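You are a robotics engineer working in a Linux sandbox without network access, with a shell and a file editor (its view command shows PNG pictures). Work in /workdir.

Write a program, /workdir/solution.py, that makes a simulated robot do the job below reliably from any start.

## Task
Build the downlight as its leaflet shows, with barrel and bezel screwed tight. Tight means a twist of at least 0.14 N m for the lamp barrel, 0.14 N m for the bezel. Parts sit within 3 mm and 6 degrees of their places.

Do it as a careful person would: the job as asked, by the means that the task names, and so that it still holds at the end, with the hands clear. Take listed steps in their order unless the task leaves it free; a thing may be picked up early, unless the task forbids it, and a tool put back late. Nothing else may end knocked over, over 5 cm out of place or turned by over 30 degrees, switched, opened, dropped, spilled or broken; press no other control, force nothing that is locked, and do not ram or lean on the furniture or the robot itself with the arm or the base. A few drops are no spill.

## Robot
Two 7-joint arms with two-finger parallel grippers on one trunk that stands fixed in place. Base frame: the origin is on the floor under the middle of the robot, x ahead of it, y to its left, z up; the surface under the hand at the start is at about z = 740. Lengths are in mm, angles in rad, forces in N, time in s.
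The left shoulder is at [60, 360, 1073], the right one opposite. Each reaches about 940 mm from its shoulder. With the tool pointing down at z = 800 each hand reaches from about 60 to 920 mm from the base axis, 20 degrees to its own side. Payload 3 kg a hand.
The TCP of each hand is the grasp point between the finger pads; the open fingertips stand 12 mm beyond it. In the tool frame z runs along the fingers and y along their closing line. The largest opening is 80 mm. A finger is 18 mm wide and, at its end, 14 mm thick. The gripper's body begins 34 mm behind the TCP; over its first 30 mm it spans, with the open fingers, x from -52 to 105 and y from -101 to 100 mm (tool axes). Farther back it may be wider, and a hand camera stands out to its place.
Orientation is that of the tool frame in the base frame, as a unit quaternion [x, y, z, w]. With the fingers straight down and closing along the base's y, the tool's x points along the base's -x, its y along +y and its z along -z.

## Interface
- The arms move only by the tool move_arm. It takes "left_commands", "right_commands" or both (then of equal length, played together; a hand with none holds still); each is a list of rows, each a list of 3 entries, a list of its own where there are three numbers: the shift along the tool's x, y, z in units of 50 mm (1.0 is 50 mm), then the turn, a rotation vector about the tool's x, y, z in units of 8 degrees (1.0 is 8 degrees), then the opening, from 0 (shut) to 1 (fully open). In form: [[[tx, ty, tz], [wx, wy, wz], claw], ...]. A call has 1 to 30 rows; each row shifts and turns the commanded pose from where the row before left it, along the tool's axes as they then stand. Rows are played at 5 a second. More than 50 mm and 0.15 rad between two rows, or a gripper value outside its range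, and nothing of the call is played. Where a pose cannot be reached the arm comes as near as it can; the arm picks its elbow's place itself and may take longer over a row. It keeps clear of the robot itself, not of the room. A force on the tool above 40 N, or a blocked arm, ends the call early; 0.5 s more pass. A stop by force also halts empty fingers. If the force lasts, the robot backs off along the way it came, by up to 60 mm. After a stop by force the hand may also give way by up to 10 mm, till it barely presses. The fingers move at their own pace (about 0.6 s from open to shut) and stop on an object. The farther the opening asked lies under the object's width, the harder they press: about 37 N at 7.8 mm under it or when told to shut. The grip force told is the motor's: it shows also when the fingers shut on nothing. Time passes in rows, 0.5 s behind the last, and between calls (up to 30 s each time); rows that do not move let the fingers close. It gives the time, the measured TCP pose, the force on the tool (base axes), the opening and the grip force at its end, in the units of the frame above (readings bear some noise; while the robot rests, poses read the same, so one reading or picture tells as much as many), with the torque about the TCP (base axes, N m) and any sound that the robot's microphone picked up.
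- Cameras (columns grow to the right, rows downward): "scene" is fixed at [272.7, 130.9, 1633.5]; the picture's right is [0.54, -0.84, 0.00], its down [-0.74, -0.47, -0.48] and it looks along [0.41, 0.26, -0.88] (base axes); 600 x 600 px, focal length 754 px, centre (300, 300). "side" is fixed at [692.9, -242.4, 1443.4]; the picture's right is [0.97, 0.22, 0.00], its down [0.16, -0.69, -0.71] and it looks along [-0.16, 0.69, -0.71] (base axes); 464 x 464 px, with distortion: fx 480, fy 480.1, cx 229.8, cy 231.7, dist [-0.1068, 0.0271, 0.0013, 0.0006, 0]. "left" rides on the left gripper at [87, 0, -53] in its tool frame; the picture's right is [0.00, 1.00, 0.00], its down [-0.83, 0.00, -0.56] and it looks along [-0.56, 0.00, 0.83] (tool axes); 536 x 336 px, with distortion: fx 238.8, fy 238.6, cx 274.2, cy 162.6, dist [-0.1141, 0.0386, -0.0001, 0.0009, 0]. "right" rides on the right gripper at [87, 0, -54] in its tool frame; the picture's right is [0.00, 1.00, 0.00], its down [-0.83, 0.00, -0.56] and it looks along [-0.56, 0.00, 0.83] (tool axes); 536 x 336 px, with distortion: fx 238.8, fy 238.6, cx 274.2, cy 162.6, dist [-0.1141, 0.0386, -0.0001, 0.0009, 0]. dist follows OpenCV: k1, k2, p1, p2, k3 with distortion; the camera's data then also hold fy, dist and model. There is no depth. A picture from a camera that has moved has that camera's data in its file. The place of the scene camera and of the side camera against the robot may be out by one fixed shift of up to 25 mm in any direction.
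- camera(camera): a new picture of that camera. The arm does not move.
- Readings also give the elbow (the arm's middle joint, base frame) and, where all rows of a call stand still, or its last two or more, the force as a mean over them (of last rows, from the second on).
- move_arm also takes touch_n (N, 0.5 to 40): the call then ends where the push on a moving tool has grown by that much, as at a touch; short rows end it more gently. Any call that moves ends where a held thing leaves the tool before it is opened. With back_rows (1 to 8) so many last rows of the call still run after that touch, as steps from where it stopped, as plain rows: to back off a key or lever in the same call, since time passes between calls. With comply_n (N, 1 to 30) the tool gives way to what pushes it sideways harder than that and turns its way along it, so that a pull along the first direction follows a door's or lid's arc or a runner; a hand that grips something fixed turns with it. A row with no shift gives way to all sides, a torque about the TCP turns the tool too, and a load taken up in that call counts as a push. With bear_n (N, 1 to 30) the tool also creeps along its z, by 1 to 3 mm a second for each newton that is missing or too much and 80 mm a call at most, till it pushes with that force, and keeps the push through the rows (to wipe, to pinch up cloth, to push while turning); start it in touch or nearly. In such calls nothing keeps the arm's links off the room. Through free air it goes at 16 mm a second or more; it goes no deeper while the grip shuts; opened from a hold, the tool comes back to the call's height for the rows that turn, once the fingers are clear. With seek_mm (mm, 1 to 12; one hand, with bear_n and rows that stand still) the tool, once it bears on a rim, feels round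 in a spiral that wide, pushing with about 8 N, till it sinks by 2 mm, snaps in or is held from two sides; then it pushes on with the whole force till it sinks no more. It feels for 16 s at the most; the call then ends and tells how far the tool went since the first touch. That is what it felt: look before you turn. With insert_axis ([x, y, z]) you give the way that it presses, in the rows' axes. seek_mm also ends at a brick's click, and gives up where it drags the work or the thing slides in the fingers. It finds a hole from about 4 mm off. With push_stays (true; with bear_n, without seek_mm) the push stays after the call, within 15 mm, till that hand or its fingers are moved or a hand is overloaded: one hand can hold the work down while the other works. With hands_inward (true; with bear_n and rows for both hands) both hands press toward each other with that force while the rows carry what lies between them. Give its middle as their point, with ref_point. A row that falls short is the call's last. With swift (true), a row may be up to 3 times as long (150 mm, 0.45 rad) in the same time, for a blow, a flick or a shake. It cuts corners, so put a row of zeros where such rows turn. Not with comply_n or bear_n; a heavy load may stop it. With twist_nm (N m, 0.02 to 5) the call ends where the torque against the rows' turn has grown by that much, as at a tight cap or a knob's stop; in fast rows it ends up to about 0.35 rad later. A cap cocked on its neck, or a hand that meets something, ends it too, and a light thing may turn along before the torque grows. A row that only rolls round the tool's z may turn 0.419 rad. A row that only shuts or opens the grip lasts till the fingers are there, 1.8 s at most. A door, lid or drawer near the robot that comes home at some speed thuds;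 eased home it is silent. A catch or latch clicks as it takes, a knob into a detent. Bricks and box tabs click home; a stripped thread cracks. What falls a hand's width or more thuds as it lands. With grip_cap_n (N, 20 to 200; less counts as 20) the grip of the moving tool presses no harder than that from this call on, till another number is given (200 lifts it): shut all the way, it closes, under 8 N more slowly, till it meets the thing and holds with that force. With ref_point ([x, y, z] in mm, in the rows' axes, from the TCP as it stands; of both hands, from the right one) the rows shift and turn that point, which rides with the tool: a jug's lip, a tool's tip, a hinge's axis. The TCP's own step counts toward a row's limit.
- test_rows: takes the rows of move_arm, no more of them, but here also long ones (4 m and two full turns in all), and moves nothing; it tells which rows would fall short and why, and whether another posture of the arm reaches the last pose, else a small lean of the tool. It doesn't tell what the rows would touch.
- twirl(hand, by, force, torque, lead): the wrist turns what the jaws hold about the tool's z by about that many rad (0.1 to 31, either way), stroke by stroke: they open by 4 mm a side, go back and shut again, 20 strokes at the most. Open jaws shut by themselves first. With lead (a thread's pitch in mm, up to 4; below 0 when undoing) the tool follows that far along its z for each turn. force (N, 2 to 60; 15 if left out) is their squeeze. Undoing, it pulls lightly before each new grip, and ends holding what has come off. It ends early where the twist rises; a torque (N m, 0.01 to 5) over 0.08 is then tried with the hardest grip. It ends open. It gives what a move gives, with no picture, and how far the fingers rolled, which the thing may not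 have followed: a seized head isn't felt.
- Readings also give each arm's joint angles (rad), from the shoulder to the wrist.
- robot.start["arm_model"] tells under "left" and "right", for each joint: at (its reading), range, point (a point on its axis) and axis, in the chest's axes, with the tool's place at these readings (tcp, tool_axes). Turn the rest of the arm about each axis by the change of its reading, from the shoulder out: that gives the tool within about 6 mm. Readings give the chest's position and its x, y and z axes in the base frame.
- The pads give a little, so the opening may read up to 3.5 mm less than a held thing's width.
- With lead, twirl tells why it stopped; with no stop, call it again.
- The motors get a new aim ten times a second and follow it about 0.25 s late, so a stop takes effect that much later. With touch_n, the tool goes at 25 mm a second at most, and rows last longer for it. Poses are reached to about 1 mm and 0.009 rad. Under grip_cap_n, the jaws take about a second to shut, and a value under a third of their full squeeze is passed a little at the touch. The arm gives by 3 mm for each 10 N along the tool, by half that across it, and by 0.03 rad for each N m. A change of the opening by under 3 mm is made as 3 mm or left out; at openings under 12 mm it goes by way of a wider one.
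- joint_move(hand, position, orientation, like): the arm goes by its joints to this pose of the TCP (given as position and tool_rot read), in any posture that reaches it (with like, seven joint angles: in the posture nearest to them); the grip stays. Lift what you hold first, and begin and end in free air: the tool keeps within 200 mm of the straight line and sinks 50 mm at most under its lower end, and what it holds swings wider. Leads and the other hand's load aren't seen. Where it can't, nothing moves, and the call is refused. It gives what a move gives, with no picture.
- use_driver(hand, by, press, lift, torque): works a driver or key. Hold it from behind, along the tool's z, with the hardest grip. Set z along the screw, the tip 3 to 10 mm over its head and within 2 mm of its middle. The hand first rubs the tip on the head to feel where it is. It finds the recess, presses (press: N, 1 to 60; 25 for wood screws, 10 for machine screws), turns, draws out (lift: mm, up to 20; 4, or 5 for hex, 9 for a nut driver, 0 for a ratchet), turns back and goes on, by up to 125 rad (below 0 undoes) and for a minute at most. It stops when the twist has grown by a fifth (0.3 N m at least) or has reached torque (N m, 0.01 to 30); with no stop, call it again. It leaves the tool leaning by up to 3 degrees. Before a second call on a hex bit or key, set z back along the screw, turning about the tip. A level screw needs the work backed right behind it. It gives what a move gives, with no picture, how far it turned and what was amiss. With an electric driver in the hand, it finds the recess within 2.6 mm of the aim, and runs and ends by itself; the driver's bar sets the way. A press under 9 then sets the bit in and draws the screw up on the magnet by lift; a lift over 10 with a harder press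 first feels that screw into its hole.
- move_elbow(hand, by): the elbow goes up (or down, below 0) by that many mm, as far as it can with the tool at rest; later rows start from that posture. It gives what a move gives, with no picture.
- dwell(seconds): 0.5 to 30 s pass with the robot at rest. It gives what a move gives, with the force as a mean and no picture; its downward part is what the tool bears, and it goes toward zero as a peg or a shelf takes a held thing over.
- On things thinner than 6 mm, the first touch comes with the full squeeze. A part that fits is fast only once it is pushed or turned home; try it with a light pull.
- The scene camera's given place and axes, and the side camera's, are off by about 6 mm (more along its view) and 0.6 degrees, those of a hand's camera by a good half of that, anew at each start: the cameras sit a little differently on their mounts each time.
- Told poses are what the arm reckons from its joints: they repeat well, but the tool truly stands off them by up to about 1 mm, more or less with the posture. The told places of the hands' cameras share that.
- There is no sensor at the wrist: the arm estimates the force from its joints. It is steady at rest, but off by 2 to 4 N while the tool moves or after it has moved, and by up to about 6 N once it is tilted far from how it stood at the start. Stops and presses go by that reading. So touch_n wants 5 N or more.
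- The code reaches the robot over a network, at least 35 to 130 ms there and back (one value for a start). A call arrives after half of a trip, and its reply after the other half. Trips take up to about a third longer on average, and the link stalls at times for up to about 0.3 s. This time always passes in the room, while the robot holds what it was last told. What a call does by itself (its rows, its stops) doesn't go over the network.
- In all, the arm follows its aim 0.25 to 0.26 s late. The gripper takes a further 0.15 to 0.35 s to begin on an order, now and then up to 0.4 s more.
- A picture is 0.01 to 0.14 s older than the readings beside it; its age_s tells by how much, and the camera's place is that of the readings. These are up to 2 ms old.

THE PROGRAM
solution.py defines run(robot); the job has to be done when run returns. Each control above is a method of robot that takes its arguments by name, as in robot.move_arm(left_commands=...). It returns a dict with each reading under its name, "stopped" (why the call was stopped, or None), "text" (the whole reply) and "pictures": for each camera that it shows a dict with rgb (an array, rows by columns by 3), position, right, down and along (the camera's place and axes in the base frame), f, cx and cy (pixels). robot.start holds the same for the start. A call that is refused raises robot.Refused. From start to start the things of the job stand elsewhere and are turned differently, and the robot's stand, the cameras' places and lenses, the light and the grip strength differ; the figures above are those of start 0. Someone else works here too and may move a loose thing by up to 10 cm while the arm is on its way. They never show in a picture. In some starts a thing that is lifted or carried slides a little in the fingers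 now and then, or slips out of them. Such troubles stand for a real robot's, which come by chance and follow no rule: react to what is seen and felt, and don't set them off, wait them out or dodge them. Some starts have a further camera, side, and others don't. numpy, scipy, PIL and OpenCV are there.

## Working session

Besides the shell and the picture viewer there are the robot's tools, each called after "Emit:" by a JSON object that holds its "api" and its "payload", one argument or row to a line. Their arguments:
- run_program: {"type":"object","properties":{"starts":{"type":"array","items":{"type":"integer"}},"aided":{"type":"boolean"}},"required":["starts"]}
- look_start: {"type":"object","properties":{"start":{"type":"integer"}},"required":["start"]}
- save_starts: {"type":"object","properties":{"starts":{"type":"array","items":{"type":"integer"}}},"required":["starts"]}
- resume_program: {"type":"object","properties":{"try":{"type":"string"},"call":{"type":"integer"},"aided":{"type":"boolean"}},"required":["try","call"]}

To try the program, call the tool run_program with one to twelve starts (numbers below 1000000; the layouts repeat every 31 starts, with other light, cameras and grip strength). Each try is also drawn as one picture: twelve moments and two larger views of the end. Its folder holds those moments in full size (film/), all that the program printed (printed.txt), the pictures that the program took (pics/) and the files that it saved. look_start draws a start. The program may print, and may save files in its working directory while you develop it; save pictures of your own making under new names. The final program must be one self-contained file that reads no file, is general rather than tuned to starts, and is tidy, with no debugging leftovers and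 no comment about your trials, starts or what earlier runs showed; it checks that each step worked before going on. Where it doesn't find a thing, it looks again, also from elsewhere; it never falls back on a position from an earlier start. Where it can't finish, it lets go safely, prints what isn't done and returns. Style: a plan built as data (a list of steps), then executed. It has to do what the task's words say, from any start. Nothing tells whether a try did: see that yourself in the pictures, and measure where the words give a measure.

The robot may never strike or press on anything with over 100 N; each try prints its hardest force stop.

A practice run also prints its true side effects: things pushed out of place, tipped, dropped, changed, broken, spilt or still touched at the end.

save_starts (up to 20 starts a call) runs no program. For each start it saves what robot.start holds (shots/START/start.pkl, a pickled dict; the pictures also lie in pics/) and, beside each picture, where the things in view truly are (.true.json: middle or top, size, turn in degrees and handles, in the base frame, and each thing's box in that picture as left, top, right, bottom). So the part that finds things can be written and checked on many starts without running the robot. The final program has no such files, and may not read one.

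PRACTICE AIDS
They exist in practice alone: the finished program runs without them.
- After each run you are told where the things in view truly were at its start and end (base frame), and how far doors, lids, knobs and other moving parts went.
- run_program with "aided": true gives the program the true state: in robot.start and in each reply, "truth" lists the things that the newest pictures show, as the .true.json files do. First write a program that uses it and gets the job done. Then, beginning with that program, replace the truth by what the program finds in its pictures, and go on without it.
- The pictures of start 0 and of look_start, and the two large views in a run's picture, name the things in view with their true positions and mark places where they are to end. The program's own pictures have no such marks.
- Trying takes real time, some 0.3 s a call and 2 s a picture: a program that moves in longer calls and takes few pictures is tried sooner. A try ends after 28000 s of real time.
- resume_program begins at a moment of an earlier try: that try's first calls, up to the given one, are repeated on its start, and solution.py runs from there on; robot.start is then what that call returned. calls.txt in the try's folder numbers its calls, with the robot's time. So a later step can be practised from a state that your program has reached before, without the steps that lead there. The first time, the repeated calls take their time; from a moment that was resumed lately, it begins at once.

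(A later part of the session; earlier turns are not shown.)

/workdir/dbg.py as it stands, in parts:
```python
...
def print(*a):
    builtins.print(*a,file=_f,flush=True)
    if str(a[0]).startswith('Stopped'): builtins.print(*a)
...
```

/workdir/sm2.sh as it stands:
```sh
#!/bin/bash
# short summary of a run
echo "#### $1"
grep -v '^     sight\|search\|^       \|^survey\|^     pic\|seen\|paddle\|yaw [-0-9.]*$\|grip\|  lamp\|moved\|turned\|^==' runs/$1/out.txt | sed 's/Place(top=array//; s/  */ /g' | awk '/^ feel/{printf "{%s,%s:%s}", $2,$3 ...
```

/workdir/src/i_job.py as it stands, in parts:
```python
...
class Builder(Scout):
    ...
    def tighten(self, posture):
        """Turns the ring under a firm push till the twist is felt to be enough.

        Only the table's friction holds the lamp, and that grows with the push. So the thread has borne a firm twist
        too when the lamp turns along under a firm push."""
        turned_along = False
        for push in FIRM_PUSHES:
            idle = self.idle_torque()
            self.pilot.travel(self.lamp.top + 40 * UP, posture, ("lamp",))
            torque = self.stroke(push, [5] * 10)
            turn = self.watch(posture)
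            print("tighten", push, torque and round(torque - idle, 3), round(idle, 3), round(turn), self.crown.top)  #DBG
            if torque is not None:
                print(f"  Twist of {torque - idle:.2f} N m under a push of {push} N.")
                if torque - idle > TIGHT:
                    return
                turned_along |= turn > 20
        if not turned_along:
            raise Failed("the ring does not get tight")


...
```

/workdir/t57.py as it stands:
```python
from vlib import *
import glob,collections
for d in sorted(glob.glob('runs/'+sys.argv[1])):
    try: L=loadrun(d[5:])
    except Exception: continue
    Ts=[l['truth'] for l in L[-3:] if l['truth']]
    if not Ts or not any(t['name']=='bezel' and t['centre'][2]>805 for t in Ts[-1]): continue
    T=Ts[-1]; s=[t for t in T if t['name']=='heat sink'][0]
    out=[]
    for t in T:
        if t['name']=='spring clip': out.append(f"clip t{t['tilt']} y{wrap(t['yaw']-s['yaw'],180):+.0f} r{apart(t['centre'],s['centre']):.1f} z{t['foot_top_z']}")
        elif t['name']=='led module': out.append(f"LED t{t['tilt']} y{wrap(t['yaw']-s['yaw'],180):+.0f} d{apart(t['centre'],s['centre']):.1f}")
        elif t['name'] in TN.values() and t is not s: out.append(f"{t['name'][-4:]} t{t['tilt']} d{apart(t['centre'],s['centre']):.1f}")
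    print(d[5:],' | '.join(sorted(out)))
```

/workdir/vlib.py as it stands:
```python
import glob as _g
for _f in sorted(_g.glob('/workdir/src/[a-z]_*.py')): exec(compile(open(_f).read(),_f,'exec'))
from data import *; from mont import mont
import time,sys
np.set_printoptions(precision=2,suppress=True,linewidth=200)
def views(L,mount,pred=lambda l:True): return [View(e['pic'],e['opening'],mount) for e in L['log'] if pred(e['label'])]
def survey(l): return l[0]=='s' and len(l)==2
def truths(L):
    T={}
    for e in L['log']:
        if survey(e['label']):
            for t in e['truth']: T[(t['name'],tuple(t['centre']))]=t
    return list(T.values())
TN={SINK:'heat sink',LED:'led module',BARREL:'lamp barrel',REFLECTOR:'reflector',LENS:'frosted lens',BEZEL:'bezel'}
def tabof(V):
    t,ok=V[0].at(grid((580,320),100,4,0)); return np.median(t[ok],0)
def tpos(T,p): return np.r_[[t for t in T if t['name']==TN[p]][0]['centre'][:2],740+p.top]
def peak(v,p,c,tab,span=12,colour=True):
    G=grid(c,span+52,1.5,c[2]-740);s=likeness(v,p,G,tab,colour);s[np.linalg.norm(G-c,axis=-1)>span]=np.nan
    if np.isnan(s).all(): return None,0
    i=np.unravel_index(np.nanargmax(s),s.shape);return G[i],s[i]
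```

Emit:
{"api": "run_program", "payload": {
  "starts": [24,25,26,27,28,29,30,3,8],
  "aided": true
}}

```text
start 24: the program ran to its end; ended at 1265 s after 1279 calls; force stops 0; side effects: none; picture: runs/040_start24/film.png
truly, at the start (base frame, mm): heat sink middle [567.0, 479.0, 763.0], turned 126.0 degrees; led module middle [477.0, 433.0, 744.0], turned 34.0 degrees; spring clip middle [672.0, 373.0, 754.0], turned -97.0 degrees; spring clip middle [681.0, 449.0, 754.0], turned 83.0 degrees; reflector middle [562.0, 354.0, 750.0], turned -144.0 degrees; frosted lens middle [513.0, 228.0, 746.0], turned 157.0 degrees; lamp barrel middle [629.0, 186.0, 757.0], turned 101.0 degrees; bezel middle [683.0, 282.0, 750.0], turned -151.0 degrees; red plug middle [490.0, 28.0, 746.0], turned 90.0 degrees; blue plug middle [438.0, 28.0, 746.0], turned 90.0 degrees; green plug middle [542.0, 28.0, 746.0], turned 90.0 degrees; yellow plug middle [594.0, 28.0, 746.0], turned 90.0 degrees
truly, at the end (base frame, mm): heat sink middle [467.0, 300.0, 763.0], turned -135.0 degrees; led module middle [468.0, 299.0, 784.0], turned -135.0 degrees; spring clip middle [499.0, 333.0, 762.0], turned 45.0 degrees; spring clip middle [434.0, 266.0, 762.0], turned -135.0 degrees; reflector middle [467.0, 299.0, 800.0], turned 119.0 degrees; frosted lens middle [468.0, 299.0, 813.0], turned 59.0 degrees; lamp barrel middle [467.0, 300.0, 789.0], turned -95.0 degrees; bezel middle [467.0, 300.0, 811.0], turned 112.0 degrees; clip holder middle [676.0, 411.0, 748.0], turned -97.0 degrees; red plug middle [490.0, 28.0, 746.0], turned 90.0 degrees; blue plug middle [438.0, 28.0, 746.0], turned 90.0 degrees; green plug middle [542.0, 28.0, 746.0], turned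 90.0 degrees; yellow plug middle [594.0, 28.0, 746.0], turned 90.0 degrees; downlight leaflet middle [875.0, 282.0, 873.0], turned -96.0 degrees; brown mailer left inner wall middle [543.0, -527.0, 741.0], turned to 0.0 degrees (shut 90.0, open 0.0); brown mailer left wall top middle [543.0, -564.0, 741.0], turned to 0.0 degrees (shut 90.0, open 0.0)
truly, parts that move: socket lid turns from 0 (shut) to 115 (open) degrees: -0 at the start, -0 to -0 on the way, -0 at the end; brown mailer left inner wall turns from 90 (shut) to 0 (open) degrees: 0 at the start, 0 to 0 on the way, 0 at the end; brown mailer left wall top turns from 90 (shut) to 0 (open) degrees: 0 at the start, 0 to 0 on the way, 0 at the end

start 25: the program ran to its end; ended at 756 s after 695 calls; force stops 0; side effects: none; picture: runs/040_start25/film.png
truly, at the start (base frame, mm): heat sink middle [636.0, 271.0, 763.0], turned 32.0 degrees; led module middle [586.0, 579.0, 744.0], turned 21.0 degrees; spring clip middle [667.0, 373.0, 754.0], turned -130.0 degrees; spring clip middle [716.0, 432.0, 754.0], turned 50.0 degrees; reflector middle [544.0, 297.0, 750.0], turned 72.0 degrees; frosted lens middle [661.0, 158.0, 746.0], turned -48.0 degrees; lamp barrel middle [563.0, 373.0, 757.0], turned -123.0 degrees; bezel middle [471.0, 201.0, 750.0], turned -22.0 degrees; blue plug middle [438.0, 78.0, 746.0], turned 90.0 degrees; red plug middle [490.0, 78.0, 746.0], turned 90.0 degrees; green plug middle [542.0, 78.0, 746.0], turned 90.0 degrees; yellow plug middle [594.0, 78.0, 746.0], turned 90.0 degrees; clip holder middle [692.0, 402.0, 748.0], turned -130.0 degrees
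truly, at the end (base frame, mm): heat sink middle [637.0, 237.0, 763.0], turned 156.0 degrees; led module middle [638.0, 237.0, 784.0], turned 154.0 degrees; spring clip middle [680.0, 218.0, 762.0], turned -24.0 degrees; spring clip middle [595.0, 256.0, 762.0], turned 156.0 degrees; reflector middle [638.0, 237.0, 800.0], turned -72.0 degrees; frosted lens middle [639.0, 238.0, 813.0], turned 167.0 degrees; lamp barrel middle [637.0, 237.0, 789.0], turned 1.0 degrees; bezel middle [637.0, 237.0, 811.0], turned -167.0 degrees; clip holder middle [692.0, 402.0, 748.0], turned -130.0 degrees; yellow plug middle [594.0, 78.0, 746.0], turned 90.0 degrees; green plug middle [542.0, 78.0, 746.0], turned 90.0 degrees; red plug middle [490.0, 78.0, 746.0], turned 90.0 degrees; downlight leaflet middle [916.0, 361.0, 873.0], turned -99.0 degrees; blue plug middle [438.0, 78.0, 746.0], turned 90.0 degrees; brown mailer left inner wall middle [543.0, -477.0, 741.0], turned to 0.0 degrees (shut 90.0, open 0.0); brown mailer left wall top middle [543.0, -514.0, 741.0], turned to 0.0 degrees (shut 90.0, open 0.0)
truly, parts that move: brown mailer left inner wall turns from 90 (shut) to 0 (open) degrees: 0 at the start, 0 to 0 on the way, 0 at the end; brown mailer left wall top turns from 90 (shut) to 0 (open) degrees: 0 at the start, 0 to 0 on the way, 0 at the end; socket lid turns from 0 (shut) to 115 (open) degrees: -0 at the start, -0 to -0 on the way, -0 at the end; brown mailer left outer wall turns from 90 (shut) to 0 (open) degrees: -0 at the start, -0 to -0 on the way, -0 at the end

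start 26: the program ran to its end; ended at 783 s after 718 calls; force stops 0; side effects: none; picture: runs/040_start26/film.png
truly, at the start (base frame, mm): heat sink middle [519.0, 395.0, 763.0], turned -19.0 degrees; led module middle [416.0, 364.0, 744.0], turned -86.0 degrees; spring clip middle [657.0, 281.0, 754.0], turned -99.0 degrees; spring clip middle [668.0, 356.0, 754.0], turned 81.0 degrees; reflector middle [411.0, 43.0, 750.0], turned 80.0 degrees; frosted lens middle [665.0, 92.0, 746.0], turned -126.0 degrees; lamp barrel middle [535.0, 98.0, 757.0], turned -117.0 degrees; bezel middle [514.0, 263.0, 750.0], turned 51.0 degrees; yellow plug middle [544.0, -22.0, 746.0], turned 90.0 degrees; green plug middle [492.0, -22.0, 746.0], turned 90.0 degrees; red plug middle [440.0, -22.0, 746.0], turned 90.0 degrees; blue plug middle [388.0, -22.0, 746.0], turned 90.0 degrees
truly, at the end (base frame, mm): heat sink middle [523.0, 389.0, 763.0], turned 145.0 degrees; led module middle [522.0, 389.0, 784.0], turned 144.0 degrees; spring clip middle [561.0, 362.0, 762.0], turned -35.0 degrees; spring clip middle [485.0, 416.0, 762.0], turned 145.0 degrees; reflector middle [523.0, 389.0, 800.0], turned -47.0 degrees; frosted lens middle [524.0, 389.0, 813.0], turned 139.0 degrees; lamp barrel middle [523.0, 389.0, 789.0], turned 48.0 degrees; bezel middle [523.0, 389.0, 811.0], turned -40.0 degrees; clip holder middle [662.0, 318.0, 748.0], turned -99.0 degrees; downlight leaflet middle [844.0, 296.0, 873.0], turned -97.0 degrees; brown mailer left inner wall middle [493.0, -577.0, 741.0], turned to 0.0 degrees (shut 90.0, open 0.0); socket lid middle [672.0, -555.0, 794.0], turned to -0.0 degrees (shut 0.0, open 115.0)
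truly, parts that move: brown mailer left inner wall turns from 90 (shut) to 0 (open) degrees: 0 at the start, 0 to 0 on the way, 0 at the end; socket lid turns from 0 (shut) to 115 (open) degrees: -0 at the start, -0 to -0 on the way, -0 at the end

start 27: the program ran to its end; ended at 870 s after 791 calls; force stops 0; side effects: none; picture: runs/040_start27/film.png
truly, at the start (base frame, mm): heat sink middle [552.0, 110.0, 763.0], turned -23.0 degrees; led module middle [708.0, 275.0, 744.0], turned -147.0 degrees; spring clip middle [644.0, 402.0, 754.0], turned -111.0 degrees; spring clip middle [672.0, 474.0, 754.0], turned 69.0 degrees; reflector middle [711.0, 125.0, 750.0], turned 31.0 degrees; frosted lens middle [518.0, 459.0, 746.0], turned -24.0 degrees; lamp barrel middle [631.0, 292.0, 757.0], turned 12.0 degrees; bezel middle [505.0, 205.0, 750.0], turned -57.0 degrees; yellow plug middle [594.0, -22.0, 746.0], turned 90.0 degrees; green plug middle [542.0, -22.0, 746.0], turned 90.0 degrees; red plug middle [490.0, -22.0, 746.0], turned 90.0 degrees; blue plug middle [438.0, -22.0, 746.0], turned 90.0 degrees; clip holder middle [658.0, 438.0, 748.0], turned -111.0 degrees; wiring chart middle [957.0, -215.0, 933.0], turned -90.0 degrees
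truly, at the end (base frame, mm): heat sink middle [598.0, 144.0, 763.0], turned -155.0 degrees; led module middle [598.0, 144.0, 784.0], turned 24.0 degrees; spring clip middle [640.0, 164.0, 762.0], turned 25.0 degrees; spring clip middle [556.0, 124.0, 762.0], turned -155.0 degrees; reflector middle [597.0, 144.0, 800.0], turned -44.0 degrees; frosted lens middle [598.0, 144.0, 813.0], turned -116.0 degrees; lamp barrel middle [598.0, 144.0, 789.0], turned -179.0 degrees; bezel middle [598.0, 144.0, 811.0], turned -150.0 degrees; yellow plug middle [594.0, -22.0, 746.0], turned 90.0 degrees; green plug middle [542.0, -22.0, 746.0], turned 90.0 degrees; red plug middle [490.0, -22.0, 746.0], turned 90.0 degrees; blue plug middle [438.0, -22.0, 746.0], turned 90.0 degrees; downlight leaflet middle [904.0, 252.0, 873.0], turned -84.0 degrees; clip holder middle [658.0, 438.0, 748.0], turned -111.0 degrees; brown mailer left inner wall middle [543.0, -577.0, 741.0], turned to 0.0 degrees (shut 90.0, open 0.0)
truly, parts that move: brown mailer left inner wall turns from 90 (shut) to 0 (open) degrees: 0 at the start, 0 to 0 on the way, 0 at the end

start 28: the program ran to its end; ended at 806 s after 746 calls; force stops 0; side effects: none; picture: runs/040_start28/film.png
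truly, at the start (base frame, mm): heat sink middle [613.0, 220.0, 763.0], turned 21.0 degrees; led module middle [810.0, 357.0, 744.0], turned -138.0 degrees; spring clip middle [685.0, 297.0, 754.0], turned -84.0 degrees; spring clip middle [677.0, 373.0, 754.0], turned 96.0 degrees; reflector middle [535.0, 98.0, 750.0], turned 124.0 degrees; frosted lens middle [532.0, 321.0, 746.0], turned -52.0 degrees; lamp barrel middle [601.0, 422.0, 757.0], turned 37.0 degrees; bezel middle [720.0, 181.0, 750.0], turned 135.0 degrees; blue plug middle [538.0, -22.0, 746.0], turned 90.0 degrees; red plug middle [590.0, -22.0, 746.0], turned 90.0 degrees; green plug middle [642.0, -22.0, 746.0], turned 90.0 degrees; yellow plug middle [694.0, -22.0, 746.0], turned 90.0 degrees
truly, at the end (base frame, mm): heat sink middle [610.0, 221.0, 763.0], turned -143.0 degrees; led module middle [611.0, 221.0, 784.0], turned 36.0 degrees; spring clip middle [647.0, 249.0, 762.0], turned 37.0 degrees; spring clip middle [573.0, 193.0, 762.0], turned -143.0 degrees; reflector middle [611.0, 221.0, 800.0], turned -16.0 degrees; frosted lens middle [611.0, 221.0, 813.0], turned 169.0 degrees; lamp barrel middle [610.0, 221.0, 789.0], turned 165.0 degrees; bezel middle [610.0, 221.0, 811.0], turned -5.0 degrees; clip holder middle [681.0, 335.0, 748.0], turned -84.0 degrees; green plug middle [642.0, -22.0, 746.0], turned 90.0 degrees; red plug middle [590.0, -22.0, 746.0], turned 90.0 degrees; yellow plug middle [694.0, -22.0, 746.0], turned 90.0 degrees; blue plug middle [538.0, -22.0, 746.0], turned 90.0 degrees; downlight leaflet middle [1008.0, 302.0, 873.0], turned -101.0 degrees

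start 29: the program ran to its end; ended at 1041 s after 918 calls; force stops 0; side effects: none; picture: runs/040_start29/film.png
truly, at the start (base frame, mm): heat sink middle [699.0, 374.0, 763.0], turned -85.0 degrees; led module middle [751.0, 139.0, 744.0], turned 98.0 degrees; spring clip middle [785.0, 346.0, 754.0], turned -87.0 degrees; spring clip middle [782.0, 422.0, 754.0], turned 93.0 degrees; reflector middle [588.0, 343.0, 750.0], turned -137.0 degrees; frosted lens middle [764.0, 235.0, 746.0], turned -83.0 degrees; lamp barrel middle [557.0, 237.0, 757.0], turned 118.0 degrees; bezel middle [648.0, 474.0, 750.0], turned 122.0 degrees; blue plug middle [538.0, -22.0, 746.0], turned 90.0 degrees; red plug middle [590.0, -22.0, 746.0], turned 90.0 degrees; green plug middle [642.0, -22.0, 746.0], turned 90.0 degrees; yellow plug middle [694.0, -22.0, 746.0], turned 90.0 degrees
truly, at the end (base frame, mm): heat sink middle [710.0, 316.0, 763.0], turned -99.0 degrees; led module middle [710.0, 316.0, 784.0], turned 80.0 degrees; spring clip middle [717.0, 362.0, 762.0], turned 81.0 degrees; spring clip middle [702.0, 270.0, 762.0], turned -99.0 degrees; reflector middle [710.0, 316.0, 800.0], turned -62.0 degrees; frosted lens middle [710.0, 316.0, 813.0], turned -8.0 degrees; lamp barrel middle [710.0, 316.0, 789.0], turned 113.0 degrees; bezel middle [710.0, 316.0, 811.0], turned 170.0 degrees; clip holder middle [783.0, 384.0, 748.0], turned -87.0 degrees; downlight leaflet middle [981.0, 243.0, 873.0], turned -97.0 degrees; yellow plug middle [694.0, -22.0, 746.0], turned 90.0 degrees; green plug middle [642.0, -22.0, 746.0], turned 90.0 degrees; red plug middle [590.0, -22.0, 746.0], turned 90.0 degrees; blue plug middle [538.0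, -22.0, 746.0], turned 90.0 degrees

start 30: the program ran to its end; ended at 809 s after 734 calls; force stops 0; side effects: none; picture: runs/040_start30/film.png
truly, at the start (base frame, mm): heat sink middle [509.0, 160.0, 763.0], turned -104.0 degrees; led module middle [674.0, 197.0, 744.0], turned -75.0 degrees; spring clip middle [752.0, 274.0, 754.0], turned -99.0 degrees; spring clip middle [764.0, 350.0, 754.0], turned 81.0 degrees; reflector middle [660.0, 96.0, 750.0], turned 74.0 degrees; frosted lens middle [566.0, 307.0, 746.0], turned -63.0 degrees; lamp barrel middle [501.0, 445.0, 757.0], turned -85.0 degrees; bezel middle [716.0, 479.0, 750.0], turned -158.0 degrees; blue plug middle [488.0, 28.0, 746.0], turned 90.0 degrees; red plug middle [540.0, 28.0, 746.0], turned 90.0 degrees; green plug middle [592.0, 28.0, 746.0], turned 90.0 degrees; yellow plug middle [644.0, 28.0, 746.0], turned 90.0 degrees
truly, at the end (base frame, mm): heat sink middle [517.0, 221.0, 763.0], turned 74.0 degrees; led module middle [517.0, 220.0, 784.0], turned 74.0 degrees; spring clip middle [505.0, 176.0, 762.0], turned -106.0 degrees; spring clip middle [530.0, 265.0, 762.0], turned 74.0 degrees; reflector middle [517.0, 220.0, 800.0], turned -58.0 degrees; frosted lens middle [516.0, 221.0, 813.0], turned 165.0 degrees; lamp barrel middle [517.0, 221.0, 789.0], turned 50.0 degrees; bezel middle [517.0, 221.0, 811.0], turned 64.0 degrees; red plug middle [540.0, 28.0, 746.0], turned 90.0 degrees; blue plug middle [488.0, 28.0, 746.0], turned 90.0 degrees; green plug middle [592.0, 28.0, 746.0], turned 90.0 degrees; yellow plug middle [644.0, 28.0, 746.0], turned 90.0 degrees; clip holder middle [758.0, 311.0, 748.0], turned -99.0 degrees; downlight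 leaflet middle [925.0, 343.0, 873.0], turned -94.0 degrees; brown mailer left inner wall middle [593.0, -527.0, 741.0], turned to 0.0 degrees (shut 90.0, open 0.0)
truly, parts that move: brown mailer left inner wall turns from 90 (shut) to 0 (open) degrees: 0 at the start, 0 to 0 on the way, 0 at the end

start 3: the program ran to its end; ended at 779 s after 721 calls; force stops 0; side effects: none; picture: runs/040_start3/film.png
truly, at the start (base frame, mm): heat sink middle [501.0, 361.0, 763.0], turned 11.0 degrees; led module middle [420.0, 363.0, 744.0], turned 168.0 degrees; spring clip middle [597.0, 288.0, 754.0], turned -87.0 degrees; spring clip middle [593.0, 365.0, 754.0], turned 93.0 degrees; reflector middle [450.0, 197.0, 750.0], turned -122.0 degrees; frosted lens middle [470.0, 515.0, 746.0], turned 8.0 degrees; lamp barrel middle [602.0, 479.0, 757.0], turned 57.0 degrees; bezel middle [698.0, 318.0, 750.0], turned -75.0 degrees; green plug middle [542.0, 28.0, 746.0], turned 90.0 degrees; red plug middle [490.0, 28.0, 746.0], turned 90.0 degrees; yellow plug middle [594.0, 28.0, 746.0], turned 90.0 degrees; blue plug middle [438.0, 28.0, 746.0], turned 90.0 degrees; clip holder middle [595.0, 326.0, 748.0], turned -87.0 degrees
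truly, at the end (base frame, mm): heat sink middle [525.0, 372.0, 763.0], turned -157.0 degrees; led module middle [525.0, 372.0, 784.0], turned -159.0 degrees; spring clip middle [482.0, 354.0, 762.0], turned -157.0 degrees; spring clip middle [568.0, 390.0, 762.0], turned 23.0 degrees; reflector middle [525.0, 372.0, 800.0], turned 90.0 degrees; frosted lens middle [524.0, 372.0, 813.0], turned -139.0 degrees; lamp barrel middle [525.0, 372.0, 789.0], turned 172.0 degrees; bezel middle [525.0, 372.0, 811.0], turned 135.0 degrees; clip holder middle [596.0, 327.0, 748.0], turned -87.0 degrees; green plug middle [542.0, 28.0, 746.0], turned 90.0 degrees; red plug middle [490.0, 28.0, 746.0], turned 90.0 degrees; downlight leaflet middle [926.0, 334.0, 873.0], turned -74.0 degrees; yellow plug middle [594.0, 28.0, 746.0], turned 90.0 degrees; blue plug middle [438.0, 28.0, 746.0], turned 90.0 degrees; brown mailer left inner wall middle [543.0, -527.0, 741.0], turned to 0.0 degrees (shut 90.0, open 0.0); brown mailer left wall top middle [543.0, -564.0, 741.0], turned to 0.0 degrees (shut 90.0, open 0.0)
truly, parts that move: brown mailer left inner wall turns from 90 (shut) to 0 (open) degrees: 0 at the start, 0 to 0 on the way, 0 at the end; brown mailer left wall top turns from 90 (shut) to 0 (open) degrees: 0 at the start, 0 to 0 on the way, 0 at the end

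start 8: the program ran to its end; ended at 794 s after 729 calls; force stops 0; side effects: none; picture: runs/040_start8/film.png
truly, at the start (base frame, mm): heat sink middle [607.0, 96.0, 763.0], turned 169.0 degrees; led module middle [486.0, 74.0, 744.0], turned -103.0 degrees; spring clip middle [521.0, 318.0, 754.0], turned -75.0 degrees; spring clip middle [501.0, 392.0, 754.0], turned 105.0 degrees; reflector middle [529.0, 205.0, 750.0], turned -109.0 degrees; frosted lens middle [302.0, 66.0, 746.0], turned -66.0 degrees; lamp barrel middle [298.0, 309.0, 757.0], turned 128.0 degrees; bezel middle [399.0, 140.0, 750.0], turned -167.0 degrees; yellow plug middle [444.0, -22.0, 746.0], turned 90.0 degrees; green plug middle [392.0, -22.0, 746.0], turned 90.0 degrees; red plug middle [340.0, -22.0, 746.0], turned 90.0 degrees; blue plug middle [288.0, -22.0, 746.0], turned 90.0 degrees; clip holder middle [511.0, 355.0, 748.0], turned -75.0 degrees; wiring chart middle [807.0, -215.0, 933.0], turned -90.0 degrees
truly, at the end (base frame, mm): heat sink middle [438.0, 278.0, 763.0], turned -98.0 degrees; led module middle [438.0, 278.0, 784.0], turned 82.0 degrees; spring clip middle [432.0, 232.0, 762.0], turned -98.0 degrees; spring clip middle [444.0, 324.0, 762.0], turned 82.0 degrees; reflector middle [438.0, 278.0, 800.0], turned 159.0 degrees; frosted lens middle [437.0, 277.0, 813.0], turned -158.0 degrees; lamp barrel middle [438.0, 278.0, 789.0], turned -58.0 degrees; bezel middle [438.0, 278.0, 811.0], turned 101.0 degrees; clip holder middle [511.0, 355.0, 748.0], turned -75.0 degrees; downlight leaflet middle [770.0, 287.0, 873.0], turned -86.0 degrees; yellow plug middle [444.0, -22.0, 746.0], turned 90.0 degrees; green plug middle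 [392.0, -22.0, 746.0], turned 90.0 degrees; red plug middle [340.0, -22.0, 746.0], turned 90.0 degrees; blue plug middle [288.0, -22.0, 746.0], turned 90.0 degrees; socket lid middle [572.0, -555.0, 794.0], turned to -0.0 degrees (shut 0.0, open 115.0); red sample socket middle [568.0, -555.0, 768.0], turned -90.0 degrees
truly, parts that move: socket lid turns from 0 (shut) to 115 (open) degrees: -0 at the start, -0 to -0 on the way, -0 at the end
```

```bash
cd /workdir; for s in 24 25 26 27 28 29 30 3 8; do echo "### $s"; grep -h 'Looking again\|Twist\|Stopped\|built\|STOP\|again$' runs/040_start$s/out.txt | cut -c1-150 | sed 's/ N m under a push of/@/; s/  Twist of //' | tr '\n' '|'; echo; grep -h '^   give' runs/040_start$s/out.txt | awk '{print $2}' | sort -n | sed -n '1p;$p' | tr '\n' ' '; echo; done; python3 t57.py 'runs/040*'
```

```text
### 24
      STOP move_arm stopped in row 4 (left hand): the held thing left the tool; the commanded pose is now the measured one time_s: 85.4 left_position:|  Looking again: the heat sink slips out of the fingers.|  Looking again: the first clip does not go on as it is held.|0.30@ 25 N.|0.24@ 25 N.|The downlight is built.|
2.8 8.9 
### 25
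0.25@ 25 N.|0.30@ 25 N.|The downlight is built.|
4.3 12.6 
### 26
0.23@ 25 N.|      STOP move_arm stopped in row 2 (left hand): the force on the tool changed by as much as was asked; the commanded pose now lies on the row's line|  Looking again: something is in the way to the bezel.|0.24@ 25 N.|The downlight is built.|
3.4 11.2 
### 27
  Looking again: the barrel slips out of the fingers.|  Looking again: the barrel slips out of the fingers.|  Looking again: the barrel is not where it was.|0.23@ 25 N.|0.19@ 25 N.|The downlight is built.|
3.8 12.6 
### 28
0.21@ 25 N.|0.16@ 25 N.|0.34@ 27 N.|The downlight is built.|
4.4 13.9 
### 29
  Looking again: the heat sink slips out of the fingers.|      STOP move_arm stopped in row 1 (left hand): the held thing left the tool; the commanded pose is now the measured one time_s: 80.9 left_position:|      STOP move_arm stopped in row 5 (left hand): the held thing left the tool; the commanded pose is now the measured one time_s: 163.0 left_position|  Looking again: the first clip slips out of the fingers.|0.22@ 25 N.|0.18@ 25 N.|0.29@ 27 N.|The downlight is built.|
4.4 16.2 
### 30
0.23@ 25 N.|0.27@ 25 N.|The downlight is built.|
3.2 11.2 
### 3
0.27@ 25 N.|0.19@ 25 N.|The downlight is built.|
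4.0 12.1 
### 8
0.26@ 25 N.|0.20@ 25 N.|The downlight is built.|
2.8 9.6 
```

```bash
cd /workdir && sed -i 's/\\|\^==/\\|^==\\|^Step\\|give\\|Twist/' sm2.sh && ./sm2.sh 040_start24 && ./sm2.sh 040_start29
```

```text
#### 040_start24
room 592.0 782.9093406593407 376.0
mount heat sink [-2.21 -1.56 -1.01 -0.25 0.33 -0.27] [-0.25 -0.57 0.16] 6 [0.04 1.39 0.47 0.26 0.55 0.15]
site [-32.0, -32.0, -32.0, -32.0, -32.0, -32.0] (array([462.91, 312. , 780. ]), 60) 17.623768092399914

take heat sink [60. 0. -0.5]  STOP move_arm stopped in row 4 (left hand): the held thing left the tool; the commanded pose is now the measured one time_s: 85.4 left_position: [566.0, 478.9, 882.7] le
 Looking again: the heat sink slips out of the fingers.
site [-50.0, -50.0, -50.0, -50.0, -50.0, -50.0] (array([462.91, 312. , 780. ]), 60) 17.597635645041763

take heat sink [75. 0. -0.5] 
take first clip [82. 0. -0.5] put {0.0,0.0:-5.7}{-0.9,0.0:-5.3}{0.9,0.0:-5.9}{-1.8,0.0:-5.5}{1.8,0.0:-4.0}{0.0,-0.9:-4.2}{0.0,0.9:-5.7}{-0.9,-0.9:-5.4}{-0.9,0.9:-4.7}{0.9,-0.9:-5.5}{0.9,0.9:-3.9}{-2.7,0.0:-5.4}{2.7,0.0:-5.1}{-1.8,-0.9:-5.7}{-1.8,0.9:-5.7}{1.8,-0.9:-6.0}{1.8,0.9:-5.4}{-2.7,-0.9:-5.3}{-2.7,0.9:-5.2}{2.7,-0.9:-6.0}{2.7,0.9:-5.2}lay down [577.91 277. 740. ] [-60. 0. -0.5]
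 Looking again: the first clip does not go on as it is held.
 lies [570.76 290.94 748.41] [2.68 3.4 2.62 2.44 3.13] (-60, Lie(height=7.7, tilt=16, roll=0))
examined first clip ([570.76, 290.94, 748.41]), yaw=-60, lie=Lie(height=7.7, tilt=16, roll=0))

take first clip [-60. -10. -0.5] put {0.0,0.0:1.8}
take second clip [84. 0. -0.5] put {0.0,0.0:10.3}{-0.9,0.0:10.0}{0.9,0.0:0.1}
take LED module [-45. 0. -0.5] put {0.0,0.0:5.9}{-0.9,0.0:6.2}{0.9,0.0:-0.5}
take barrel [ 0. 0. -0.5] put {0.0,0.0:-0.4}
screw [60. 0. -0.5] 69.4 69.0 68.6 68.0 67.4 67.1 66.9 66.0 65.7 65.6 65.6 T25:0.302/38 
take reflector [-15. 0. -0.5] put {0.0,0.0:-1.5}
take lens [90. 0. -0.5] put {0.0,0.0:0.1}
take bezel [-45. 0. -0.5] put {0.0,0.0:-0.7}
screw [60. 0. -0.5] 84.9 84.2 83.6 83.0 82.7 82.2 81.7 81.4 81.3 81.0 80.8 80.6 T25:0.24/38 The downlight is built.

#### 040_start29
room 544.0 887.2987421383648 480.0
mount heat sink [-1.02 1.92 2.78 -0.18 -0.36 -0.03] [-0.61 0.44 -0.69] 6 [0.42 0.26 0.29 0.17 0.17 0.16]
site [3.0, -7.0, -7.0, -26.0, -21.0, -30.0] (array([687.3, 334. , 780. ]), 90) 20.0

take heat sink [ 0. 0. -0.5]  Looking again: the heat sink slips out of the fingers.
 STOP move_arm stopped in row 1 (left hand): the held thing left the tool; the commanded pose is now the measured one time_s: 80.9 left_position: [698.8, 374.1, 807.8] le
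site [-4.0, -3.0, -17.0, -22.0, -20.0, -29.0] (array([687.3, 334. , 780. ]), 90) 20.0

take heat sink [ 0. 0. -0.5] 
take first clip [-87. 0. -0.5]  STOP move_arm stopped in row 5 (left hand): the held thing left the tool; the commanded pose is now the measured one time_s: 163.0 left_position: [785.6, 336.0, 875.0] l
 Looking again: the first clip slips out of the fingers.
 lies [831.06 371.18 751.65] [2.14 2.37 2.99 3.28 2.32] (3, Lie(height=10.5, tilt=0, roll=-90))
examined first clip ([831.06, 371.18, 751.65]), yaw=3, lie=Lie(height=10.5, tilt=0, roll=-90))
seize first clip 1 [ 3. 0. -0.5] 14.2 13.5
lay down [657.3 179. 740. ] [-45. 0. -0.5]
 lies [657.48 179.13 750.44] [2.34 2.59 3.15 3.57 2.46] (-48, Lie(height=10.5, tilt=0, roll=-90))
examined first clip ([657.48, 179.13, 750.44]), yaw=-48, lie=Lie(height=10.5, tilt=0, roll=-90))
seize first clip 0 [-138. 25. -0.5] 39.0 13.5
lay down [657.3 179. 740. ] [ 30. -50. -0.5]
 lies [648.45 188. 748.58] [2.65 3.52 2.7 2.56 3.06] (129, Lie(height=7.7, tilt=16, roll=0))
examined first clip ([648.45, 188. , 748.58]), yaw=129, lie=Lie(height=7.7, tilt=16, roll=0))

take first clip [-51. 0. -0.5] put {0.0,0.0:11.1}{-0.9,0.0:10.8}{0.9,0.0:0.9}
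take second clip [91. 0. -0.5] put {0.0,0.0:14.3}{-0.9,0.0:1.0}
take LED module [ 0. 0. -0.5] put <s1.4 0.73><s1.4 0.72>{0.0,0.0:0.6}
take barrel [ 0. 0. -0.5] put {0.0,0.0:0.2}
screw [60. 0. -0.5] 69.3 68.7 68.3 67.7 67.3 66.8 66.6 66.4 66.0 65.8 65.4 65.6 65.1 T25:0.216/38 
take reflector [-15. 10. -0.5] put {0.0,0.0:-0.8}
take lens [-15. 0. -0.5] put {0.0,0.0:-0.2}
take bezel [75. 10. -0.5] put {0.0,0.0:1.1}
screw [60. 0. -0.5] 86.0 84.5 84.0 83.7 83.1 82.6 82.1 82.0 81.7 81.5 81.2 80.9 80.8 80.6 80.5 T25:0.18/39 T27:0.292/49 The downlight is built.
```

```bash
cd /workdir && python3 t57.py 'runs/040*/log.pkl' 2>&1 | tail -12; cat t57.py | head -20; awk '/take heat sink \[ *75/,/feel -0.9 0.0/' runs/040_start24/out.txt | cut -c1-220 | head -90
```

```text
from vlib import *
import glob,collections
for d in sorted(glob.glob('runs/'+sys.argv[1])):
    try: L=loadrun(d[5:])
    except Exception: continue
    Ts=[l['truth'] for l in L[-3:] if l['truth']]
    if not Ts or not any(t['name']=='bezel' and t['centre'][2]>805 for t in Ts[-1]): continue
    T=Ts[-1]; s=[t for t in T if t['name']=='heat sink'][0]
    out=[]
    for t in T:
        if t['name']=='spring clip': out.append(f"clip t{t['tilt']} y{wrap(t['yaw']-s['yaw'],180):+.0f} r{apart(t['centre'],s['centre']):.1f} z{t['foot_top_z']}")
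        elif t['name']=='led module': out.append(f"LED t{t['tilt']} y{wrap(t['yaw']-s['yaw'],180):+.0f} d{apart(t['centre'],s['centre']):.1f}")
        elif t['name'] in TN.values() and t is not s: out.append(f"{t['name'][-4:]} t{t['tilt']} d{apart(t['centre'],s['centre']):.1f}")
    print(d[5:],' | '.join(sorted(out)))
take heat sink [75.   0.  -0.5]
     pic 19 call 78 ('sink', 529, 498, 763, 148, 0)
     sight heat sink 0.92 (0.98, array([529.28, 497.54, 780.  ]))
   seen [ 0.55 -0.77  0.  ]
     pic 20 call 80 ('sink', 529, 498, 763, 148, 0)
     sight heat sink 0.8 (0.88, array([529.52, 497.12, 780.  ]))
   seen [-0.34 -0.34  0.  ]
   grip [-0.02 -0.12  0.4 ] 38.5
     pic 21 call 85 ('sink', 530, 497, 763, 148, 0)
       -2.2 [0.02 0.37 2.3 ] [-0.4 -1.3 -1.3]
       -1.0 [0.22 0.17 0.8 ] [-0.7 -1.7 -1.5]
       0.2 [ 0.12  0.07 -0.5 ] [-0.7 -1.6 -1.7]
       1.4 [ 0.12  0.17 -1.9 ] [-0.5 -1.4 -1.8]
       2.6 [ 0.22  0.17 -2.1 ] [-0.5 -1.5 -1.6]
       3.8 [ 0.22  0.27 -4.  ] [-1.  -1.1 -1.6]
       5.0 [ 0.22  0.47 -5.3 ] [-1.  -0.8 -1.7]
       6.2 [ 0.22  0.37 -5.7 ] [-0.9 -0.9 -1.8]
       7.4 [ 0.32  0.27 -7.3 ] [-0.7 -0.8 -2. ]
       8.6 [ 0.32  0.17 -8.6 ] [-0.8 -1.4 -1.3]
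       9.8 [-0.08  0.37 -9.9 ] [-0.8 -1.8 -1.5]
       11.0 [  0.12   0.37 -10.  ] [-1.4 -0.7  2.8]
       12.2 [  0.12   0.37 -10.  ] [-2.  -0.2  5. ]
     pic 22 call 109 ('sink', 464, 312, 763, 60, 0)
     pic 23 call 111 ('sink', 464, 312, 763, 60, 0)
     sight heat sink 0.95 (0.95, array([463.47, 312.03, 780.  ]))
     sight heat sink 0.82 (0.9, array([462.94, 312.21, 780.  ]))
   lamp [463.65 311.89 778.99] [ 0.74 -0.11 -1.01]
   yaw 59.5
Step 4: put the first clip in.
take first clip [82.   0.  -0.5]
     pic 24 call 115 ('sink', 464, 312, 763, 60, 0)
   seen [ 0.27 -0.48  0.  ]
     pic 25 call 117 ('sink', 464, 312, 763, 60, 0)
   seen [0.45 0.28 0.  ]
   grip [-0.18 -0.36 -0.2 ] 14.0
     pic 26 call 126 ('sink', 464, 312, 763, 60, 0) ('clip', 479, 338, 861, 59, 51)
     pic 27 call 128 ('sink', 464, 312, 763, 60, 0) ('clip', 457, 299, 836, 59, 52)
     sight heat sink 0.95 (0.98, array([463.84, 312.11, 780.  ]))
     sight heat sink -0.0 None
   lamp [463.84 312.11 780.  ] [0.19 0.23 0.  ]
put first clip 0 [59.45  0.   -0.5 ] [  0.38  -0.   -21.3 ] Place(top=array([463.84, 312.11, 780.  ]), yaw=59.450202799060136, lie=Lie(height=20, tilt=0, roll=0))
       -2.2 [ 0.79 -0.29  2.4 ] [ 0.3 -0.4  3.3]
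       -1.0 [ 0.99 -0.09  1.1 ] [ 0.8 -1.   3.2]
       0.2 [1.29 0.01 0.3 ] [ 0.8 -0.6  3.1]
       1.4 [ 0.69  0.51 -0.7 ] [ 1.5 -1.3  3.3]
       2.6 [ 0.99  0.51 -1.8 ] [ 0.5 -1.2  3.3]
       3.8 [ 0.89 -0.29 -3.1 ] [ 0.9 -0.8  3.3]
       5.0 [ 1.19  0.11 -4.5 ] [ 1.  -1.1  3.4]
       6.2 [ 1.09 -0.29 -6.1 ] [ 0.7 -1.2  3.5]
       7.4 [ 1.09 -0.29 -7.3 ] [ 0.4 -0.8  3.8]
       8.6 [ 0.49 -0.29 -8.5 ] [ 1.2 -1.7  3.5]
       9.8 [ 0.39 -0.19 -9.7 ] [ 0.  -1.4  3.6]
       11.0 [  0.49  -0.29 -10.9 ] [-0.2 -1.1  3.1]
       12.2 [  0.19  -0.19 -12.4 ] [-0.9 -1.6  3.1]
       13.4 [  0.19  -0.29 -12.7 ] [-0.7 -1.7  3.3]
       14.6 [  0.59  -0.29 -14.1 ] [-0.3 -2.1  3. ]
       15.8 [  0.49  -0.49 -15.6 ] [-0.2 -2.   2.8]
       17.0 [  0.49  -0.59 -16.9 ] [-0.4 -1.8  3. ]
       18.2 [  0.29  -0.69 -18.1 ] [-0.5 -1.2  2.7]
       19.4 [  0.19  -0.99 -19.3 ] [-0.8 -1.3  2.7]
   feel 0.0 0.0 -5.7 short
       -2.2 [0.55 0.28 2.2 ] [-0.5 -2.2  0.8]
       -1.0 [0.45 0.38 1.3 ] [-0.4 -1.9  0.3]
       0.2 [0.45 0.48 0.3 ] [-0.6 -2.2  0.4]
       1.4 [ 0.35  0.28 -1.3 ] [-0.8 -2.2  0.1]
       2.6 [ 0.55  0.48 -2.4 ] [-0.4 -2.2  0. ]
       3.8 [ 0.45  0.38 -3.8 ] [-0.2 -2.4 -0.1]
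       5.0 [ 0.25  0.38 -4.9 ] [-0.2 -2.4  0.1]
       6.2 [ 0.55  0.38 -6.2 ] [-0.5 -2.6  0. ]
       7.4 [ 0.65  0.18 -7.5 ] [-0.2 -1.9  0.3]
       8.6 [ 0.45  0.28 -8.4 ] [-0.4 -1.9  0.5]
       9.8 [ 0.75  0.18 -9.4 ] [ 0.  -2.1  0.2]
       11.0 [  0.25   0.08 -10.9 ] [-0.7 -1.6  0.5]
       12.2 [  0.25   0.18 -12.3 ] [-0.7 -1.2  0.8]
       13.4 [  0.05   0.18 -13.3 ] [-0.8 -1.2  0.9]
       14.6 [  0.05   0.28 -14.7 ] [-1.2 -1.   1. ]
       15.8 [  0.15   0.38 -15.6 ] [-1.2 -1.2  1.2]
       17.0 [  0.35   0.18 -17.2 ] [-0.9 -1.2  1.2]
       18.2 [  0.25   0.38 -18.  ] [-0.9 -1.1  1. ]
       19.4 [  0.15   0.08 -19.  ] [-0.7 -1.3  1.4]
   feel -0.9 0.0 -5.3 short
```

```bash
cd /workdir && python3 t57.py '040*'; cat > t59.py <<'E'
import re,glob
P={'clip':-3,'LED':-3,'barrel':-2.2,'reflector':-4,'lens':-2.2,'bezel':-2.2}
for f in sorted(glob.glob('runs/0[234]*/out.txt')):
    seq=[];name=None
    def flush():
        if seq and (min(seq)<=[v for k,v in P.items() if k in name][0] or len(seq)>6): print(f[5:-8],name,seq)
    for l in open(f):
        m=re.match(r'put ([a-zA-Z ]+?) \d',l)
        if m:
            flush(); seq=[]; name=m[1]
        m=re.match(r'\s+feel \S+ \S+ (\S+) short',l)
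        if m and name: seq.append(float(m[1]))
    flush()
E
python3 t59.py
```

```text
040_start24 LED t0 y+0 d1.4 | clip t4 y+0 r46.0 z[751.0, 772.0] | clip t4 y+0 r47.4 z[751.0, 772.0] | ctor t0 d1.0 | ezel t0 d0.0 | lens t0 d1.4 | rrel t0 d0.0
040_start25 LED t0 y-2 d1.0 | clip t4 y+0 r46.1 z[751.0, 772.0] | clip t4 y+0 r47.0 z[751.0, 772.0] | ctor t0 d1.0 | ezel t0 d0.0 | lens t0 d2.2 | rrel t0 d0.0
040_start26 LED t0 y-1 d1.0 | clip t4 y+0 r46.6 z[751.0, 772.0] | clip t4 y+0 r46.6 z[751.0, 772.0] | ctor t0 d0.0 | ezel t0 d0.0 | lens t0 d1.0 | rrel t0 d0.0
040_start27 LED t0 y-1 d0.0 | clip t4 y+0 r46.5 z[751.0, 772.0] | clip t4 y+0 r46.5 z[751.0, 772.0] | ctor t0 d1.0 | ezel t0 d0.0 | lens t0 d0.0 | rrel t0 d0.0
040_start28 LED t0 y-1 d1.0 | clip t4 y+0 r46.4 z[751.0, 772.0] | clip t4 y+0 r46.4 z[751.0, 772.0] | ctor t0 d1.0 | ezel t0 d0.0 | lens t0 d1.0 | rrel t0 d0.0
040_start29 LED t0 y-1 d0.0 | clip t4 y+0 r46.5 z[751.0, 772.0] | clip t4 y+0 r46.7 z[751.0, 772.0] | ctor t0 d0.0 | ezel t0 d0.0 | lens t0 d0.0 | rrel t0 d0.0
040_start3 LED t0 y-2 d0.0 | clip t4 y+0 r46.6 z[751.0, 772.0] | clip t4 y+0 r46.6 z[751.0, 772.0] | ctor t0 d0.0 | ezel t0 d0.0 | lens t0 d1.0 | rrel t0 d0.0
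040_start30 LED t0 y+0 d1.0 | clip t4 y+0 r45.9 z[751.0, 772.0] | clip t4 y+0 r46.6 z[751.0, 772.0] | ctor t0 d1.0 | ezel t0 d0.0 | lens t0 d1.0 | rrel t0 d0.0
040_start8 LED t0 y+0 d0.0 | clip t4 y+0 r46.4 z[751.0, 772.0] | clip t4 y+0 r46.4 z[751.0, 772.0] | ctor t0 d0.0 | ezel t0 d0.0 | lens t0 d1.4 | rrel t0 d0.0
027_start10 first clip [-3.6]
027_start7 second clip [11.2, 11.3, 11.8, 11.2, 11.0, 11.3, 11.1, 1.5]
027_start8 first clip [-4.4, -5.7, -5.9, -6.0, -6.1, -5.6, -5.8, -5.9, -5.2, -4.2, -5.6, -5.7, -5.8, -6.6, -5.6, -6.3, -4.3, -5.5, -6.0]
030_start14 second clip [10.1, 10.0, 10.1, 10.9, 10.9, 10.1, 11.0, 0.1]
030_start17 barrel [-4.3, 2.4, -4.6, 3.1, 3.2, 3.9, -4.5, 3.1, -3.7, 3.9, 3.2, 3.9, 3.3, 4.1, -4.5, 3.4, 3.2, 3.9, 3.3, 4.1, -4.5]
030_start17 barrel [-4.2, -4.3, 2.6, 3.5, 3.4, 4.0, 3.9, -4.3, 3.2, 3.4, -3.4, 4.1, 3.9, 4.0, -3.8, 4.0, 3.4, 4.1, 4.1, 3.3, 4.1]
030_start17 barrel [11.1, 10.6, 12.4, 11.0, 10.9, 12.2, 10.8, 11.1, 10.8, 10.9, 10.7, 12.3, 10.7, 10.9, 11.1, 11.0, 10.9, 10.4, 10.5, 10.9, 10.9]
030_start17 barrel [-3.8, -4.3, 3.2, 3.3, 3.8, 3.3, -4.3, 3.2, 3.1, -4.5, 5.1, 3.5, -4.0, 3.9, 3.5, 3.3, 3.1, 3.5, -4.0, 3.2, 3.8]
030_start17 barrel [-4.6, -3.9, 3.0, 3.5, -3.9, 3.1, -4.3, 3.9, 3.1, 4.0, 3.1, 3.3, -4.4, 3.9, 3.1, 3.3, 3.2, 3.8, 4.0, 3.1, 3.2]
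030_start17 barrel [-4.6, -4.4, 3.2, 3.2, 3.0, 3.7, -4.5, 3.3, -4.6, 3.4, 3.9, 3.3, 3.3, 4.2, 3.0, 3.2, 4.1, 4.1, 2.9, 3.3, 4.1]
030_start17 barrel [-5.4, -4.6, 3.4, 2.6, 2.5, -5.2, -5.2, 2.7, -5.2, 3.2, -5.2, 2.3, 2.4, 2.6, 3.2, 2.6, 3.0, 2.5, 2.5, 2.4, 3.1]
031_start14 LED module [6.8, 6.7, 5.9, 6.1, 6.7, 6.0, 6.1, 7.0, 6.0, 6.0, 0.6]
031_start14 barrel [3.4, 4.1, 4.1, 4.1, 3.0, 4.2, 3.1, -0.3]
031_start21 first clip [18.8, 17.7, 17.7, 17.4, 16.9, 17.3, 18.1, 16.6, 16.4, 16.3, 16.2, 17.2, 8.1, 15.6, 16.8, 7.8, 7.6, 15.9, 15.6, 7.6, 7.7]
031_start21 second clip [9.8, 9.9, 9.6, -4.1, 10.0, 9.6, 18.1, 10.0, -5.5, 9.6, 9.9, -5.9, 9.6, 18.1, -5.5, 9.8, 9.6, -5.1, -5.6, 11.4, 11.9]
040_start24 first clip [-5.7, -5.3, -5.9, -5.5, -4.0, -4.2, -5.7, -5.4, -4.7, -5.5, -3.9, -5.4, -5.1, -5.7, -5.7, -6.0, -5.4, -5.3, -5.2, -6.0, -5.2]
040_start25 lens [-8.4, -6.0, 3.8, 0.2]
```

```bash
cd /workdir && ./sm2.sh 040_start26 | tail -12;  awk '/^take bezel/,/Looking again/' runs/040_start26/out.txt | cut -c1-260 | head -20; ./sm2.sh 040_start27 | tail -22
```

```text
take second clip [81. 0. -0.5] put {0.0,0.0:-0.2}
take LED module [ 0. 0. -0.5] put {0.0,0.0:0.9}
take barrel [90. 0. -0.5] put {0.0,0.0:-0.1}
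screw [60. 0. -0.5] 69.1 68.7 68.2 67.8 67.2 66.6 66.6 66.2 66.2 65.8 65.5 65.3 65.5 T25:0.234/38 
take reflector [-90. 10. -0.5] put {0.0,0.0:-1.7}
take lens [-45. 0. -0.5] put <s5.4 0.31><s5.2 0.28>{0.0,0.0:0.8}
take bezel [45. 0. -0.5]  STOP move_arm stopped in row 2 (left hand): the force on the tool changed by as much as was asked; the commanded pose now lies on the row's line, as far along as the too
 Looking again: something is in the way to the bezel.

take bezel [ 0. 0. -0.5] put {0.0,0.0:-0.1}
screw [60. 0. -0.5] 84.3 83.9 83.4 82.9 82.2 81.9 81.5 81.4 81.1 81.0 80.7 80.5 80.4 T25:0.236/37 The downlight is built.

take bezel [45.   0.  -0.5]
     pic 76 call 486 ('sink', 515, 400, 763, -120, 0) ('module', 514, 400, 784, -120, 0) ('clip', 538, 440, 762, 60, 4) ('clip', 492, 360, 762, -120, 4) ('reflector', 515, 400, 800, 48, 0) ('lens', 516, 399, 813, -126, 0) ('barrel', 515, 400, 789, 144, 0)
     sight bezel 0.9 (0.88, array([513.22, 262.92, 761.  ]))
   seen [-0.49 -0.19  0.  ]
     pic 77 call 488 ('sink', 515, 400, 763, -120, 0) ('module', 514, 400, 784, -120, 0) ('clip', 538, 440, 762, 60, 4) ('clip', 492, 360, 762, -120, 4) ('reflector', 515, 400, 800, 48, 0) ('lens', 516, 399, 813, -126, 0) ('barrel', 515, 400, 789, 144, 0)
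     sight bezel 0.88 (0.99, array([515.02, 258.89, 761.  ]))
   seen [-1.57 -4.13  0.  ]
      STOP move_arm stopped in row 2 (left hand): the force on the tool changed by as much as was asked; the commanded pose now lies on the row's line, as far along as the tool got time_s: 529.5 left_position: [515.5, 259.4, 772.2] left_tool_rot: [-0.385, 0.92
  Looking again: something is in the way to the bezel.
take bezel [ 0.   0.  -0.5]
     pic 82 call 510 ('sink', 515, 400, 763, -120, 0) ('module', 514, 400, 784, -120, 0) ('clip', 538, 440, 762, 60, 4) ('clip', 492, 360, 762, -120, 4) ('reflector', 515, 400, 800, 48, 0) ('lens', 516, 399, 813, -126, 0) ('barrel', 515, 400, 789, 144, 0)
     sight bezel 0.89 (0.92, array([540.9 , 188.85, 761.  ]))
   seen [-0.87  0.05  0.  ]
     pic 83 call 512 ('sink', 515, 400, 763, -120, 0) ('module', 514, 400, 784, -120, 0) ('clip', 538, 440, 762, 60, 4) ('clip', 492, 360, 762, -120, 4) ('reflector', 515, 400, 800, 48, 0) ('lens', 516, 399, 813, -126, 0) ('barrel', 515, 400, 789, 144, 0)
     sight bezel 0.9 (0.91, array([541.22, 189.05, 761.  ]))
   seen [0.33 0.2  0.  ]
   grip [ 0.58 -0.15 -0.6 ] 58.9
     pic 84 call 517 ('sink', 515, 400, 763, -120, 0) ('module', 514, 400, 784, -120, 0) ('clip', 538, 440, 762, 60, 4) ('clip', 492, 360, 762, -120, 4) ('reflector', 515, 400, 800, 48, 0) ('lens', 516, 399, 813, -126, 0) ('barrel', 515, 400, 789, 144, 0)
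     pic 85 call 522 ('sink', 515, 400, 763, -120, 0) ('module', 514, 400, 784, -120, 0) ('clip', 538, 440, 762, 60, 4) ('clip', 492, 360, 762, -120, 4) ('reflector', 515, 400, 800, 48, 0) ('lens', 516, 399, 813, -126, 0) ('barrel', 515, 400, 789, 144, 0) ('be
     sight lamp with the lens 0.89 (0.98, array([514.91, 399.88, 819.  ]))
take first clip [69. 10. -0.5] put {0.0,0.0:-0.1}
take second clip [69. 0. -0.5] put {0.0,0.0:1.4}
take LED module [ 0. 0. -0.5] put {0.0,0.0:-0.2}
take barrel [15. 0. -0.5]  Looking again: the barrel slips out of the fingers.
 upright? 3 3 [0.14 0.17 0.71] [0.022, 0.078]
examined barrel ([631.09, 290.46, 774. ]), yaw=0.0, lie=Lie(height=20, tilt=0, roll=0))

take barrel [15. 0. -0.5]  Looking again: the barrel slips out of the fingers.
 upright? 3 3 [0.23 0.56 0.84] [0.021, 0.079]
examined barrel ([630.25, 290.87, 774. ]), yaw=0.0, lie=Lie(height=20, tilt=0, roll=0))

take barrel [15. 0. -0.5]  Looking again: the barrel is not where it was.
 upright? 3 3 [0.29 0.13 0.69] [0.022, 0.102]
examined barrel ([635.14, 232.03, 774. ]), yaw=0.0, lie=Lie(height=20, tilt=0, roll=0))

take barrel [-90. 0. -0.5] put {0.0,0.0:0.3}
screw [60. 0. -0.5] 69.8 69.4 68.7 68.4 67.9 67.2 66.8 66.7 66.4 66.0 65.8 66.0 T25:0.226/40 
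take reflector [-60. 0. -0.5] put {0.0,0.0:-1.5}
take lens [75. 0. -0.5] put {0.0,0.0:0.6}
take bezel [ 0. 10. -0.5] put {0.0,0.0:-1.0}
screw [60. 0. -0.5] 84.9 84.6 83.7 83.4 82.9 82.6 82.0 81.8 81.6 81.2 81.1 81.3 T25:0.192/38 The downlight is built.
```

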